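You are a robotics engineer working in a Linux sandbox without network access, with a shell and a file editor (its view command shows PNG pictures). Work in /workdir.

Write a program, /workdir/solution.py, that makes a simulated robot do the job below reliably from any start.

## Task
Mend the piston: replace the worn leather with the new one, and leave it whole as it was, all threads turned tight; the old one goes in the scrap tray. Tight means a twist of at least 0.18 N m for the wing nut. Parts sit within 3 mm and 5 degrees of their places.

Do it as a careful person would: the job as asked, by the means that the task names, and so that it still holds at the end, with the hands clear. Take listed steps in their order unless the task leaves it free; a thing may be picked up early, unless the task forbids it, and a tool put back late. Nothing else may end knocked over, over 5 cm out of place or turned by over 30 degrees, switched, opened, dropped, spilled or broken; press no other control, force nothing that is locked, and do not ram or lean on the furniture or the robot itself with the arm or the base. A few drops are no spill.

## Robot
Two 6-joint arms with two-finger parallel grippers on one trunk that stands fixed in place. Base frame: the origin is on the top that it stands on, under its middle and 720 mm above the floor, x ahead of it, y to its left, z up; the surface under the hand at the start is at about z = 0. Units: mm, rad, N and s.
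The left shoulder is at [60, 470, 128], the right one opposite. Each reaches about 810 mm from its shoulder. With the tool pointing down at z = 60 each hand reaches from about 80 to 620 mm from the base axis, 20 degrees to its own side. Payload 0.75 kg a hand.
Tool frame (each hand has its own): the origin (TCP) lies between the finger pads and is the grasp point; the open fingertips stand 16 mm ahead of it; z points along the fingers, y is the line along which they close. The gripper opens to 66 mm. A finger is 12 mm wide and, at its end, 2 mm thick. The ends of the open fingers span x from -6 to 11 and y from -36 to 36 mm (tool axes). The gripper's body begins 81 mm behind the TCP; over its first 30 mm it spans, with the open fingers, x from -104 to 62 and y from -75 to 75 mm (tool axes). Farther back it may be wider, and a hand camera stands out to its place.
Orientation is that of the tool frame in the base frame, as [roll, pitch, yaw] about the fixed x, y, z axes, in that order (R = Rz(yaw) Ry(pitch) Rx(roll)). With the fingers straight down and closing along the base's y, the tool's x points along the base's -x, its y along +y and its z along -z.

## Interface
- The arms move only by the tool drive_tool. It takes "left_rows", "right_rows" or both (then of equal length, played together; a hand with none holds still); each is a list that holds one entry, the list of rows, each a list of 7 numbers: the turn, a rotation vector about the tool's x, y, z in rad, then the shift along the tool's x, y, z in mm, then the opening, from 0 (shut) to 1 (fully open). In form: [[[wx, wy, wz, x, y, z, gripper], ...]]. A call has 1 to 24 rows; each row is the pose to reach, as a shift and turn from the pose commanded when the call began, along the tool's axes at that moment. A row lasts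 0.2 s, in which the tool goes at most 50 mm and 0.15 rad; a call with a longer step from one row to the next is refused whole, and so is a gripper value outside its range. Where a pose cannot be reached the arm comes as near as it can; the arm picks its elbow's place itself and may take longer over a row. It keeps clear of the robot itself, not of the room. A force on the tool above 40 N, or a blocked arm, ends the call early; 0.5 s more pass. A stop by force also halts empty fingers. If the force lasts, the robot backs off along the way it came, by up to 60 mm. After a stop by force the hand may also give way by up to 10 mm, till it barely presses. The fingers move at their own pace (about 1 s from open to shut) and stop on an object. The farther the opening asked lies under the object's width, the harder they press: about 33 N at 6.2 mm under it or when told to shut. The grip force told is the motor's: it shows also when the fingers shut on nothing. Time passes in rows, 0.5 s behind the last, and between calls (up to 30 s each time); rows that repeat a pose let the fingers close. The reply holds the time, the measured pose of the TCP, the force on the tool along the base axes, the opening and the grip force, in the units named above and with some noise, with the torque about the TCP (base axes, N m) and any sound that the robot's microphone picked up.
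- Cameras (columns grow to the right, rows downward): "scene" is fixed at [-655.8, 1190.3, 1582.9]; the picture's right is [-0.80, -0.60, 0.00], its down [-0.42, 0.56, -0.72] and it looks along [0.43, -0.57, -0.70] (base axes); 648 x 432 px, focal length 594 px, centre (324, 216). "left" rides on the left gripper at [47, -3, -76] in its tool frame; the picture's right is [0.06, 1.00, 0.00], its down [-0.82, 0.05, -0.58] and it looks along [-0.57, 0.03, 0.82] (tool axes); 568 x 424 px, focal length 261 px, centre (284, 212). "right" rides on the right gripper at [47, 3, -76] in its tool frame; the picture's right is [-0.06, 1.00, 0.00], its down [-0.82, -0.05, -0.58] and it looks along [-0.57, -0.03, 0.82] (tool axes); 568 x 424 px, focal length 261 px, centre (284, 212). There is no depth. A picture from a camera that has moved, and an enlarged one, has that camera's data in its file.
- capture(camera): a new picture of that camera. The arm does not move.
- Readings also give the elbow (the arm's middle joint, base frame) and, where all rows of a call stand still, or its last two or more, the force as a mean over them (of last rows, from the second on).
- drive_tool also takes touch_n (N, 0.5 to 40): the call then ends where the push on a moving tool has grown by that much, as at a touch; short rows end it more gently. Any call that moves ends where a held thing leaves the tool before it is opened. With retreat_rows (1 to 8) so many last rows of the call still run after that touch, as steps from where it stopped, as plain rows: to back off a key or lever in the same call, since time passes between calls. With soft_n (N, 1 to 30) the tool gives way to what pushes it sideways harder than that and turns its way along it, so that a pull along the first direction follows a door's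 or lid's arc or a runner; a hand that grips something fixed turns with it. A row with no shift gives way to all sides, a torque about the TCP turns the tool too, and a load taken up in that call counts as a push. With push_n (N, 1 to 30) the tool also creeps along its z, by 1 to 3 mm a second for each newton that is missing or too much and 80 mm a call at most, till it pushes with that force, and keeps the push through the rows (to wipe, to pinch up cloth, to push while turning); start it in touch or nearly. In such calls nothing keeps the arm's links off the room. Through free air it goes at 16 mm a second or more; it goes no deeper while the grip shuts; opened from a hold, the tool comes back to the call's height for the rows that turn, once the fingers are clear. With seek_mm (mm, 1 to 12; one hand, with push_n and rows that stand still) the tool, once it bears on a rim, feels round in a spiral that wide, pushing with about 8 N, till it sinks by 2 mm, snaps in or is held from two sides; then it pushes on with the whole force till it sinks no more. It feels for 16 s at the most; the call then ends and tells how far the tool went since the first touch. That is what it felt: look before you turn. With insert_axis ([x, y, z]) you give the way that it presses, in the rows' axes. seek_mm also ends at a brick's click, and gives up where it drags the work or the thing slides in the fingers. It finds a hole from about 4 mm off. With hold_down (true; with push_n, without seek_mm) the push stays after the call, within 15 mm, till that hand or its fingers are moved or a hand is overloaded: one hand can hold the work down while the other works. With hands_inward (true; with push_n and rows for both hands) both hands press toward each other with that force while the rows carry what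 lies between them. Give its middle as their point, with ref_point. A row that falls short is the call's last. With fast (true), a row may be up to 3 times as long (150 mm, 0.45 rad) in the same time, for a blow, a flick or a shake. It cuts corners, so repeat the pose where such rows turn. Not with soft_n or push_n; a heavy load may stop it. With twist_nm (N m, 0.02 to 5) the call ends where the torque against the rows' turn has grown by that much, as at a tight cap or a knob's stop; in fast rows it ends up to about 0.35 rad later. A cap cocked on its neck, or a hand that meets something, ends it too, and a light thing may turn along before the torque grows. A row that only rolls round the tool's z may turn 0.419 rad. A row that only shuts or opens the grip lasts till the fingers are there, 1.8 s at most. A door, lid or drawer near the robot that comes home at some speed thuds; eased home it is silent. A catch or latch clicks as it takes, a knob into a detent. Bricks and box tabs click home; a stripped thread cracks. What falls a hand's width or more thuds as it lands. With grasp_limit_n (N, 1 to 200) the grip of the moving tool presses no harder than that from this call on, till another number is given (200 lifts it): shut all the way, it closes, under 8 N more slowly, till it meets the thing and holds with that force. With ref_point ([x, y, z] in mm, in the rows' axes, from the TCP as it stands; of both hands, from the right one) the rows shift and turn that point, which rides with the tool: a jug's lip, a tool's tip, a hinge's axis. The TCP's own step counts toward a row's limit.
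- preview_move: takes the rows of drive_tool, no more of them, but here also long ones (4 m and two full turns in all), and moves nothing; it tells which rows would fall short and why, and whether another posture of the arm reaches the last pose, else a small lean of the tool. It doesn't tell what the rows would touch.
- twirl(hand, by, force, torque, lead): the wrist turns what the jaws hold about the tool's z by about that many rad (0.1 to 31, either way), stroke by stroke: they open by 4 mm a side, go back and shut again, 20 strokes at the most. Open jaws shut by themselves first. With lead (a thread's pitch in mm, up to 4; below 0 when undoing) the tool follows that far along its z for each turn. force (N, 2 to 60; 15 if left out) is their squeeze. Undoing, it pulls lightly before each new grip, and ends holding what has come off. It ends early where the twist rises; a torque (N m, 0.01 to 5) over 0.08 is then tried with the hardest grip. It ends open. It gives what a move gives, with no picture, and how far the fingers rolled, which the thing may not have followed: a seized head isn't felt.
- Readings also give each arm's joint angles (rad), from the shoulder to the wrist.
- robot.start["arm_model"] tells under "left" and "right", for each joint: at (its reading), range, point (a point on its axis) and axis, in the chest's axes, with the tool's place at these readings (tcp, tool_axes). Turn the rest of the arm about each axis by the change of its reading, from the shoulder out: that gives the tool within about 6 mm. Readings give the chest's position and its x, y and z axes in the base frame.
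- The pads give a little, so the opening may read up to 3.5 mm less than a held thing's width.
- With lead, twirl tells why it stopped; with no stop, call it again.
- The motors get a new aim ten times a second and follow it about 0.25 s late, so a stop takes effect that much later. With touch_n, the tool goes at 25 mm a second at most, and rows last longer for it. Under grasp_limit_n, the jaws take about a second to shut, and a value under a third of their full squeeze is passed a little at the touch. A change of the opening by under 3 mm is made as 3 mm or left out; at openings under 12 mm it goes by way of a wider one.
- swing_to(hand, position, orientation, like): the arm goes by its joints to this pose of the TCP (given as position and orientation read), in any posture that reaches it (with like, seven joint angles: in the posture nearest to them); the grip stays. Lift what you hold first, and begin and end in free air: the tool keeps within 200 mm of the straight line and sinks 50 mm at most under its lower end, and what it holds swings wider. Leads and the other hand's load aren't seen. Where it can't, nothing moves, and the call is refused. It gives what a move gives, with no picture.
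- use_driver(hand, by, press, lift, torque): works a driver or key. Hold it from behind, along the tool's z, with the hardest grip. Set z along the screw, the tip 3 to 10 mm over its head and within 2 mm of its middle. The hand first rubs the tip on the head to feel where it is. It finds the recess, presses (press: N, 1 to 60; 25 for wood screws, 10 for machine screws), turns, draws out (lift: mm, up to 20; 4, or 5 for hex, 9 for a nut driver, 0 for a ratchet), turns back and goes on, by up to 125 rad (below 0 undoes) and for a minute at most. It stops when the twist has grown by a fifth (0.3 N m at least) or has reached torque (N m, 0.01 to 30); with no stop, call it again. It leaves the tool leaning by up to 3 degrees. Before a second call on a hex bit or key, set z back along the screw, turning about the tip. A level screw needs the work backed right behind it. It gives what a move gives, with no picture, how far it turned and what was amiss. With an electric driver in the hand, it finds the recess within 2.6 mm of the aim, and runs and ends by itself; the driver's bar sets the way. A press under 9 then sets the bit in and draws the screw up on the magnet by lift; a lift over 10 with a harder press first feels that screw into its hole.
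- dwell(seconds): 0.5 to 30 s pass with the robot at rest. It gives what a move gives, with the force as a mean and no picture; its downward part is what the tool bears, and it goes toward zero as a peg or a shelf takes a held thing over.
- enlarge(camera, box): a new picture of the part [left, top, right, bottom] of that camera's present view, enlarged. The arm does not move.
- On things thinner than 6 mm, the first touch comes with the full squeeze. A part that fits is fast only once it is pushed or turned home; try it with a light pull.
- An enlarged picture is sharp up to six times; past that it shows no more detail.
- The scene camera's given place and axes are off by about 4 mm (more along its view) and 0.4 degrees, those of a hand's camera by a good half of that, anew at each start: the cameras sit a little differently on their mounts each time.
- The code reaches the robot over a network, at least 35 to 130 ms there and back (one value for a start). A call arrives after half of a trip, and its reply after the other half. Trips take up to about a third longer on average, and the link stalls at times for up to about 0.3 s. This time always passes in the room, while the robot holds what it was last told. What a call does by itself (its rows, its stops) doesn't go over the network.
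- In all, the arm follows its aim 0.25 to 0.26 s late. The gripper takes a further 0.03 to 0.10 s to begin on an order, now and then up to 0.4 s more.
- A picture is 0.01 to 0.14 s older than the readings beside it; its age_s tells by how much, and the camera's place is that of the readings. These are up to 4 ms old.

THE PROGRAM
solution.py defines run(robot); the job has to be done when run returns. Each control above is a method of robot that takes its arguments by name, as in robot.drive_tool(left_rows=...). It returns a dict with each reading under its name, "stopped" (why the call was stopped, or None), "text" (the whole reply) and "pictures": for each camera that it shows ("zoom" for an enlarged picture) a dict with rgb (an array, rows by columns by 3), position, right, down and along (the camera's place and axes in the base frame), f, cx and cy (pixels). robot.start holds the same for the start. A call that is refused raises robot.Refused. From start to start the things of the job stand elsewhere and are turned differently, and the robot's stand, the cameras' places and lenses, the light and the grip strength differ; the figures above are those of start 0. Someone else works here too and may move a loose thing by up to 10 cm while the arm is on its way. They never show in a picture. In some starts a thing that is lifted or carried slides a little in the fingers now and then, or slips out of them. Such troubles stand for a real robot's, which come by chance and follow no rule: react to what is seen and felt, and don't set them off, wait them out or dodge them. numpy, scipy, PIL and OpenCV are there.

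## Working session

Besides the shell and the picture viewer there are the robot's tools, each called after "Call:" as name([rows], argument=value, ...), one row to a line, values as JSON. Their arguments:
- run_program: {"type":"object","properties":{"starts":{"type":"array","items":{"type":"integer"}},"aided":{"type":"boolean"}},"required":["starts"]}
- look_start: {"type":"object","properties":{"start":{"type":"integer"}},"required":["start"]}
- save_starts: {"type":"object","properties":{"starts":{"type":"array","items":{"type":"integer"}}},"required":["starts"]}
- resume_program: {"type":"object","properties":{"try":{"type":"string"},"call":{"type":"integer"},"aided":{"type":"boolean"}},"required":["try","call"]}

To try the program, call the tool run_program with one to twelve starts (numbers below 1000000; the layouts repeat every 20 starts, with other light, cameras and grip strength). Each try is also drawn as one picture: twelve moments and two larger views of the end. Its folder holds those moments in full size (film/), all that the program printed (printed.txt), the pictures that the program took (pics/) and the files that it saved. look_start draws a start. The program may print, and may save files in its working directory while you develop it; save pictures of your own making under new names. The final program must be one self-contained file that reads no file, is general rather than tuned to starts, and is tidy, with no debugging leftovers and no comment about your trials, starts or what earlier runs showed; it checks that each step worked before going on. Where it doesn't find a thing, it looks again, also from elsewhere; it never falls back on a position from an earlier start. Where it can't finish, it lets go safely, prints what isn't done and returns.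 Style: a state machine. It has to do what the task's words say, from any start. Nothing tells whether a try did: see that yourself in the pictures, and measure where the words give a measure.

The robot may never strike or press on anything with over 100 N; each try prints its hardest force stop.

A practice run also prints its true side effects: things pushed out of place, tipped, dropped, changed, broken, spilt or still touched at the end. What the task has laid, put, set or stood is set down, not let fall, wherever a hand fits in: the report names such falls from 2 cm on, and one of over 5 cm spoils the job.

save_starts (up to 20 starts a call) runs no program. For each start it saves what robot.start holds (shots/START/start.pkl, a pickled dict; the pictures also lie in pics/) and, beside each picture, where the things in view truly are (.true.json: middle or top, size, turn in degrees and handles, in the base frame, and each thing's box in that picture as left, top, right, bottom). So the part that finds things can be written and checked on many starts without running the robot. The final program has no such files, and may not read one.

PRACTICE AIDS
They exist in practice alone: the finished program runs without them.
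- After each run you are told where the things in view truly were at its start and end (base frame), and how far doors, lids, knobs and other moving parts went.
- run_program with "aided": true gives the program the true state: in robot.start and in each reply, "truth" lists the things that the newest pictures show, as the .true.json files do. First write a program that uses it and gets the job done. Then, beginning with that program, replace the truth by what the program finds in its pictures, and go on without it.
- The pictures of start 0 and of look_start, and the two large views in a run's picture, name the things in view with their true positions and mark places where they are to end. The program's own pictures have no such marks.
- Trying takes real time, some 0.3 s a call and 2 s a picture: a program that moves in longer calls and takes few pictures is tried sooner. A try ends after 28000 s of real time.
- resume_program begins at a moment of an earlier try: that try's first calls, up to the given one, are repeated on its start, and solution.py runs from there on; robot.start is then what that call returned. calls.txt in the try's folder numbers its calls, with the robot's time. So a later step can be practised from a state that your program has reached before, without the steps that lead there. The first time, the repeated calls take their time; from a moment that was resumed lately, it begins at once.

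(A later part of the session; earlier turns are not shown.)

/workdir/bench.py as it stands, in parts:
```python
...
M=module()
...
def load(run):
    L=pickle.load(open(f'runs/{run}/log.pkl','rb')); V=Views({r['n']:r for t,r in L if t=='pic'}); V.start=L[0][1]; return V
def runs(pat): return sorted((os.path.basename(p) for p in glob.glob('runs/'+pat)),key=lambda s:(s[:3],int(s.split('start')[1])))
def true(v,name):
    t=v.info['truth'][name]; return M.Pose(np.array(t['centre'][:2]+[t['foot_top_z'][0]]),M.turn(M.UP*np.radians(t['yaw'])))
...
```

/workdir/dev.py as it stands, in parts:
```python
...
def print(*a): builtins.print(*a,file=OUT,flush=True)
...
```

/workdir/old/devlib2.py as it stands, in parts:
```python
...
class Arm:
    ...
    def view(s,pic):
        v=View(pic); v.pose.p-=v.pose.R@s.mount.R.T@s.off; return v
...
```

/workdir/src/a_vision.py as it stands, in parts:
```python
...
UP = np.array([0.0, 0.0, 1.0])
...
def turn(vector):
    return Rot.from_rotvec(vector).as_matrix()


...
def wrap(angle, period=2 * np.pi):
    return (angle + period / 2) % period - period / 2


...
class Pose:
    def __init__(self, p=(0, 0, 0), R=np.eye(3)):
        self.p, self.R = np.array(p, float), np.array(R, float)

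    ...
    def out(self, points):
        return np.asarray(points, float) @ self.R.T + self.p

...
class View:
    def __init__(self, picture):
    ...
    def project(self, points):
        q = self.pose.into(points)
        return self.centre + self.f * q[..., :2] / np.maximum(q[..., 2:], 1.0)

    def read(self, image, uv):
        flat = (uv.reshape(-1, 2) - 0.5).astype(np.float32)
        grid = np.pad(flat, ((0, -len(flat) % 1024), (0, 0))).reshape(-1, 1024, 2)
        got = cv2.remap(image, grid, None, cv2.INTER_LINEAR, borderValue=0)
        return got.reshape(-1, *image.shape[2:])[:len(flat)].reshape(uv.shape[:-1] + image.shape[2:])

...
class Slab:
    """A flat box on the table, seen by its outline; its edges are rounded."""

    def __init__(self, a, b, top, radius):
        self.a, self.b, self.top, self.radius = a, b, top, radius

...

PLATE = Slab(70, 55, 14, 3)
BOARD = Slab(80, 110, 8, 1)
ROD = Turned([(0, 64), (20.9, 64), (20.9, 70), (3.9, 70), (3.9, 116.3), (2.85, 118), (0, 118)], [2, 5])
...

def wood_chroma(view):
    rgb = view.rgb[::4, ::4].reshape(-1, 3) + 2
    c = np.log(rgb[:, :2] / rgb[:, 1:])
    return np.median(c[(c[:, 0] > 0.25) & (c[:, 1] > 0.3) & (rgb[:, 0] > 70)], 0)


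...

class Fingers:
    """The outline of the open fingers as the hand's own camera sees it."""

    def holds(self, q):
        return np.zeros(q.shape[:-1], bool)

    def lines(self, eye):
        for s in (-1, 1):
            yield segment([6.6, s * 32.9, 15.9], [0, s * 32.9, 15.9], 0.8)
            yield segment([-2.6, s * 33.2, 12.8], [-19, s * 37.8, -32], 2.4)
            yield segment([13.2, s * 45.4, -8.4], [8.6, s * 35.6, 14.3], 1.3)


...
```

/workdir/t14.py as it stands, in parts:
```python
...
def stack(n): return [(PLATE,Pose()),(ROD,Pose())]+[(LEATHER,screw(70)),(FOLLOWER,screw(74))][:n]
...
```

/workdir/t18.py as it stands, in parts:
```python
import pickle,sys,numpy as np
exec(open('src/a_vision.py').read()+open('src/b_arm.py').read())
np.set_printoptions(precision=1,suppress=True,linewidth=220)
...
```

View /workdir/tmp/a.png

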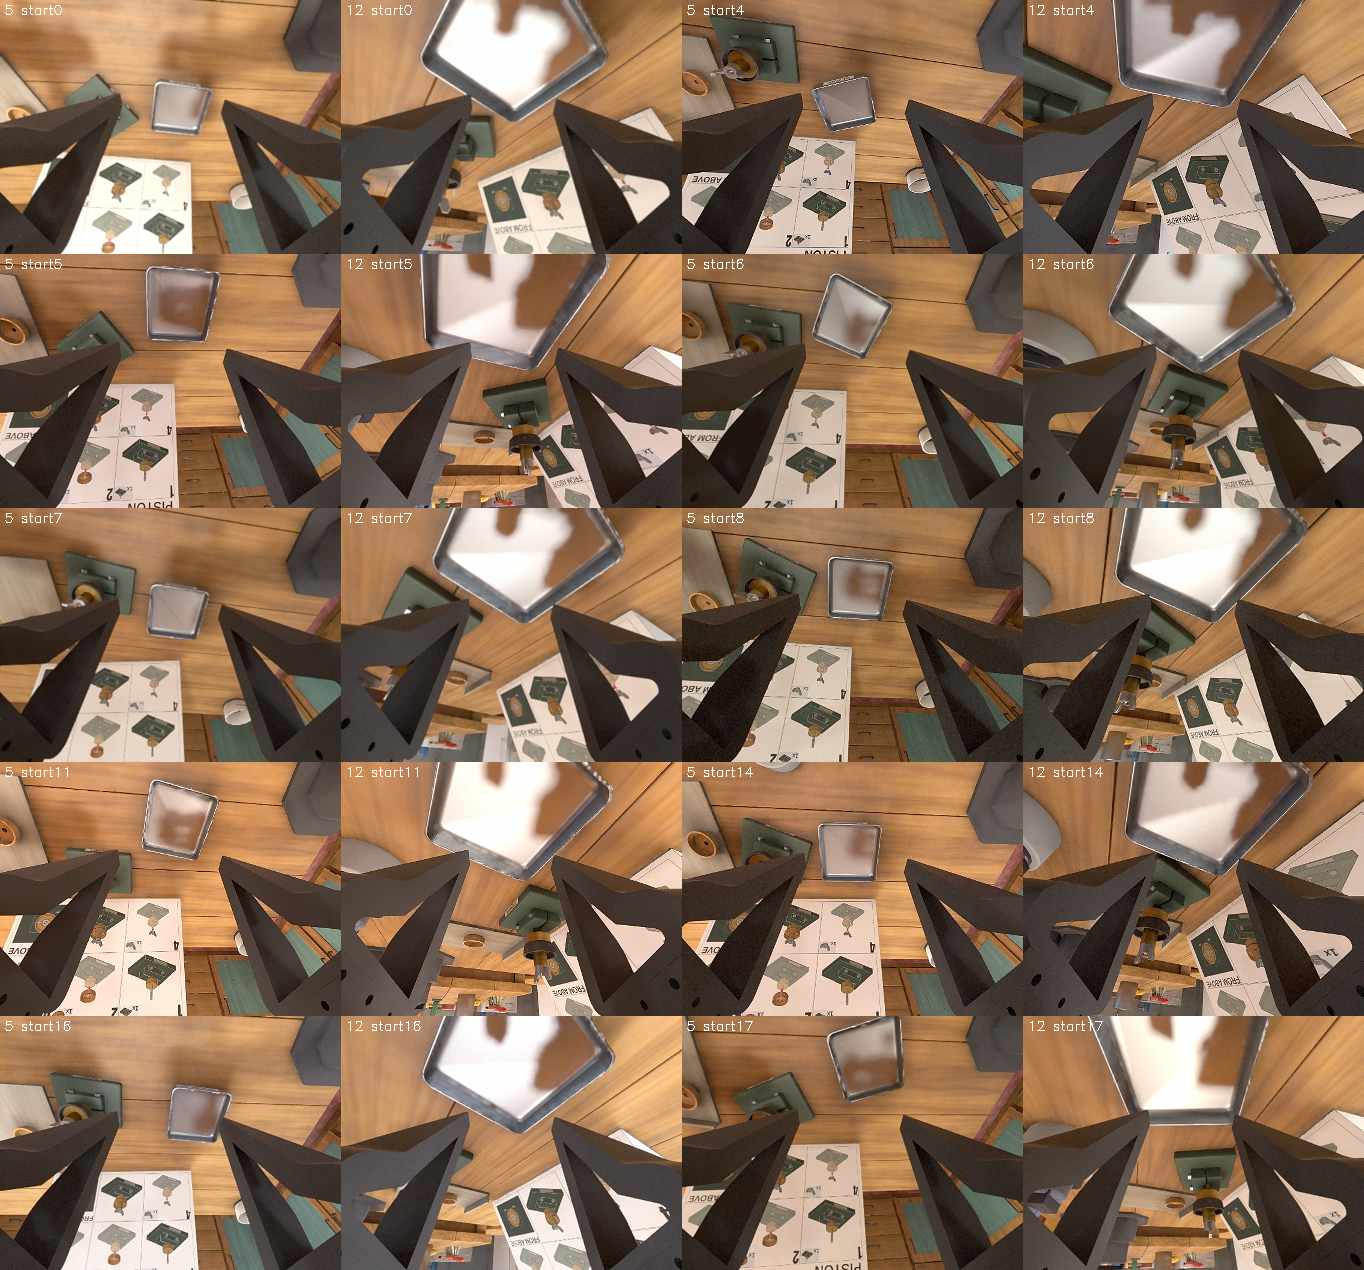

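```bash
cd /workdir && python - <<'E'
s=open('src/a_vision.py').read()
a=s.index("def wood_chroma"); b=s.index("class Fingers")
s=s[:a]+'''def materials(view):
    """Masks of the table's wood, the stand's green paint, the pale board and bare steel, by their hue beside wood."""
    hue = np.log((view.rgb[..., :2] + 2) / (view.rgb[..., 1:] + 2))
    brown = (hue[..., 0] > 0.25) & (hue[..., 1] > 0.3) & (view.rgb[..., 0] > 60) & (view.free > 0)
    sample = hue[brown] if brown.any() else np.array([[0.5, 0.6]])
    red, yellow = np.moveaxis(hue - np.median(sample[sample[:, 0] >= np.median(sample[:, 0]) - 0.05], 0), -1, 0)
    wood = (np.abs(red) < 0.17) & (np.abs(yellow) < 0.25)
    paint = (red < -0.38) & (yellow > -0.45) & (view.rgb[..., 1] > 15)
    pale = (np.abs(red + 0.26) < 0.11) & (np.abs(yellow + 0.31) < 0.14)
    masks = dict(wood=wood, paint=paint, pale=pale, steel=~wood & ~paint & (yellow < -0.3))
    return {name: (mask * view.free).astype(np.float32) for name, mask in masks.items()}


def find_box(view, box, centre, half):
    """Where the box's outline best parts its material from the table's wood, and how well (2 at best)."""
    masks = materials(view)
    s = np.arange(-half - 150, half + 151, 2.0)
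    X, Y = np.meshgrid(centre[0] + s, centre[1] + s)
    uv = view.project(np.stack([X, Y, np.full(X.shape, 0.8 * box.top)], -1))
    contrast = view.read(masks[box.material] - masks["wood"], uv)
    k = np.arange(-75, 76) * 2.0
    best = (None, -9.0)
    for yaw in np.radians(np.arange(0, 180, 3)):
        u = np.abs(k * np.cos(yaw) + k[:, None] * np.sin(yaw))
        v = np.abs(-k * np.sin(yaw) + k[:, None] * np.cos(yaw))
        d = np.maximum(u - box.a, v - box.b)
        inner, outer = (d < 0) & (d > -20), (d > 0) & (d < 14)
        score = cv2.matchTemplate(contrast, (inner / inner.sum() - outer / outer.sum()).astype(np.float32), cv2.TM_CCORR)
        i, j = np.unravel_index(score.argmax(), score.shape)
        if score[i, j] > best[1]:
            best = Pose([X[i + 75, j + 75], Y[i + 75, j + 75], 0], turn(UP * yaw)), score[i, j]
    return best


'''+s[b:]
s=s.replace('''    def __init__(self, a, b, top, radius):
        self.a, self.b, self.top, self.radius = a, b, top, radius''','''    def __init__(self, a, b, top, radius, material):
        self.a, self.b, self.top, self.radius, self.material = a, b, top, radius, material''')
s=s.replace('''PLATE = Slab(70, 55, 14, 3)
BOARD = Slab(80, 110, 8, 1)''','''PLATE = Slab(70, 55, 14, 3, "paint")
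BOARD = Slab(80, 110, 8, 1, "pale")
TRAY = Slab(65, 65, 28, 1, "steel")''')
open('src/a_vision.py','w').write(s)
E
cat > t19.py <<'E'
from bench import *
import time
for r in runs('013*'):
    V=load(r); ks=list(V); out=[]
    for k,box,name,c,h in ((0,M.TRAY,'scrap tray',[200,130],200),(1,M.BOARD,'spares board',[200,-130],200),(1,M.PLATE,'clamped piston rod',[200,-130],200),(2,M.TRAY,'scrap tray',0,110),(3,M.TRAY,'scrap tray',0,110),(4,M.BOARD,'spares board',0,110),(5,M.PLATE,'clamped piston rod',0,110)):
        v=V[ks[k]]; T=true(v,name); t=time.time(); p,s=M.find_box(v,box,c or T.p,h)
        out.append('%s %.2f %3.0f %3.0f %3.0f'%(name[:2],s,*(p.p-T.p)[:2],np.degrees(M.wrap(p.yaw-T.yaw,np.pi/(2 if box is M.TRAY else 1)))))
    v=V[ks[1]]; o1=M.find_box(v,M.TRAY,[200,-230],100)[1]; v=V[ks[0]]; o2=M.find_box(v,M.BOARD,[200,230],100)[1]
    print(r[9:].ljust(2),' | '.join(out),'neg %.2f %.2f'%(o1,o2))
E
time python t19.py
```

```text
0  sc 1.46   6  -4   3 | sp 1.05  35  -1  -5 | cl 1.00  24  -6  -4 | sc 1.39   8  -8   0 | sc 1.10   6 -10   0 | sp 1.26  30   0  -2 | cl 1.21  10   0  -4 neg 0.98 0.52
4  sc 1.77 -30  -8  -4 | sp 1.17   4  -5  -1 | cl 1.42   6  -5  -1 | sc 1.57  -8  -4  -1 | sc 1.02   0   0  -4 | sp 1.20  34  -4  -1 | cl 1.42   4  -4  -1 neg 0.73 0.35
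5  sc 1.67 -25  -7   2 | sp 1.04  -4   7  -5 | cl 1.06   6   3  -3 | sc 1.33 -12 -14   5 | sc 0.89  -8 -14  -1 | sp 1.18  22   4  -2 | cl 1.40   2   6  -3 neg 0.84 0.41
6  sc 1.44  14  -4   0 | sp 0.92  12 -15   2 | cl 1.24  11 -12   2 | sc 1.42  10 -10  -3 | sc 1.05   6 -10  -3 | sp 1.27  28 -12   2 | cl 1.30   8 -10   2 neg 0.76 0.35
7  sc 1.44  16  -1  -5 | sp 1.28  16  16   0 | cl 1.27  -8  14   1 | sc 1.57   8   6  -5 | sc 1.13  10   4  -8 | sp 1.26  18  10   0 | cl 1.28  -2   8   1 neg 1.00 0.49
8  sc 1.34  14  -2   0 | sp 1.35 -24  -2  -2 | cl 1.37 -15   1  -5 | sc 1.48   8  -4  -3 | sc 1.08   6  -4  -3 | sp 1.03  34   2  -2 | cl 1.14 -12  -2  -2 neg 0.94 0.46
11 sc 1.60   4  -7   0 | sp 1.21   8  -3   2 | cl 0.90   2  -3   2 | sc 1.29   4 -14  -3 | sc 0.97   2 -16  -3 | sp 1.40  22  -6   2 | cl 1.50   4  -4   2 neg 0.96 0.39
14 sc 1.51  29   3  -1 | sp 1.20   0  -5  -2 | cl 1.32   5  -4  -1 | sc 1.51  18  -2  -4 | sc 1.07  12  -6  -4 | sp 1.12  22  -4  -2 | cl 1.29   2  -2  -1 neg 1.03 0.49
16 sc 1.56   0   8   1 | sp 1.20   9   3   2 | cl 1.27   8   2   1 | sc 1.60   0   0   1 | sc 1.22   2   2   1 | sp 1.51  26  -2   2 | cl 1.39   6   0   1 neg 0.98 0.46
17 sc 1.56 -23 -14   1 | sp 1.15   2   5  -2 | cl 1.05  12   2  -3 | sc 1.54 -12 -16   4 | sc 0.89  -6 -14   7 | sp 1.36  24  -2  -2 | cl 1.37   4   4  -3 neg 0.93 0.34
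18 sc 1.70  -8   8  -2 | sp 1.05  22  15   0 | cl 1.35  22  18   0 | sc 1.55  -4   2   1 | sc 1.04   0   4   1 | sp 1.33  40   0   3 | cl 1.32  12  14   0 neg 0.74 0.37
19 sc 1.53  12  12   0 | sp 1.10  13  -4   3 | cl 0.91   9   1   0 | sc 1.64   6   6   0 | sc 0.98   8   2  -3 | sp 1.38  28  -8   3 | cl 1.32   4  -4   3 neg 0.96 0.43
real	0m12.624s
user	0m12.436s
sys	0m0.302s
```

```bash
cd /workdir && python - <<'E'
s=open('src/a_vision.py').read()
a=s.index("    contrast = view.read(masks"); b=s.index("        i, j = np.unravel_index(score.argmax(), score.shape)")
s=s[:a]+'''    contrast, seen = view.read(masks[box.material] - masks["wood"], uv), view.read(view.free, uv)

    def mean(band):
        band = (band / band.sum()).astype(np.float32)
        return cv2.matchTemplate(contrast, band, cv2.TM_CCORR) / np.maximum(cv2.matchTemplate(seen, band, cv2.TM_CCORR), 0.4)

    k = np.arange(-75, 76) * 2.0
    best = (None, -9.0)
    for yaw in np.radians(np.arange(0, 180, 3)):
        u = np.abs(k * np.cos(yaw) + k[:, None] * np.sin(yaw))
        v = np.abs(-k * np.sin(yaw) + k[:, None] * np.cos(yaw))
        d = np.maximum(u - box.a, v - box.b)
        score = mean((d < 0) & (d > -20)) - mean((d > 0) & (d < 14))
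'''+s[b:]
s=s.replace("steel=~wood & ~paint & (yellow < -0.3)","steel=~wood & ~paint & ~pale & (yellow < -0.3)")
open('src/a_vision.py','w').write(s)
E
time python t19.py
```

```text
0  sc 1.51   6  -4   3 | sp 1.40  71 -21  85 | cl 1.53  24  -6  -4 | sc 1.46   6  -8   0 | sc 1.43   6  -8   0 | sp 1.63  30   0  -2 | cl 1.29  10   0  -4 neg 0.58 0.61
4  sc 1.67 -28  -6  -4 | sp 1.43   4  -5  -1 | cl 1.57   6  -5  -1 | sc 1.68 -10  -4  -1 | sc 1.52   0   2  -1 | sp 1.61  20  -4  -1 | cl 1.43   4  -4  -1 neg 0.46 0.39
5  sc 1.67 -25  -7   2 | sp 1.21  -4   7  -5 | cl 1.47   8   5   0 | sc 1.42 -12 -14   5 | sc 1.38  -6 -16   5 | sp 1.62  22   4  -2 | cl 1.47   2   6  -3 neg 0.44 0.65
6  sc 1.47  14  -4   0 | sp 1.12  12 -15   2 | cl 1.43  11 -12   2 | sc 1.49  10 -10  -3 | sc 1.43   6 -10  -3 | sp 1.58  24 -12   2 | cl 1.35   8 -10   2 neg 0.48 0.52
7  sc 1.51  16  -1  -5 | sp 1.31  18  16   3 | cl 1.60  -8  14   1 | sc 1.69   6   6  -5 | sc 1.58  10   4  -5 | sp 1.85  18  10   0 | cl 1.33  -2   8   1 neg 0.48 0.58
8  sc 1.40  14  -2   0 | sp 1.50 -24  -2  -2 | cl 1.61 -15   1  -5 | sc 1.57   8  -2  -3 | sc 1.57   6  -4  -3 | sp 1.49   0   6  -5 | cl 1.22 -12  -2  -2 neg 0.52 0.53
11 sc 1.57   4  -7   0 | sp 1.34   8  -3   2 | cl 1.60   4  -1   2 | sc 1.35   4 -14  -3 | sc 1.37   2 -16  -3 | sp 1.91  22  -6   2 | cl 1.53   4  -4   2 neg 0.48 0.60
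14 sc 1.40  31   3  -1 | sp 1.37   0  -5  -2 | cl 1.61   5  -4  -1 | sc 1.57  18  -2  -4 | sc 1.52  12  -6  -4 | sp 1.59  20  -2  -2 | cl 1.33   2  -2  -1 neg 0.55 0.56
16 sc 1.71  -2   8   1 | sp 1.43   9   3   2 | cl 1.56   8   2   1 | sc 1.74   0   2   1 | sc 1.67   2   2   1 | sp 1.91  24  -2   2 | cl 1.42   6   0   1 neg 0.56 0.57
17 sc 1.55 -23 -14   1 | sp 1.34   2   5  -2 | cl 1.42  12   2  -3 | sc 1.50 -12 -16   4 | sc 1.40  -6 -14   7 | sp 1.77  22  -2  -2 | cl 1.42   4   4  -3 neg 0.43 0.57
18 sc 1.68  -8   8  -2 | sp 1.15  22  15   0 | cl 1.73  22  18   0 | sc 1.71  -4   2   1 | sc 1.67   0   4   1 | sp 1.54  40   0   3 | cl 1.41  12  14   0 neg 0.45 0.45
19 sc 1.51  12  12   0 | sp 1.26  13  -4   3 | cl 1.31   9   3   3 | sc 1.60   6   6   0 | sc 1.55   8   4  -3 | sp 1.73  28  -8   3 | cl 1.33   4  -4   3 neg 0.52 0.55
real	0m41.872s
user	0m41.629s
sys	0m0.292s
```

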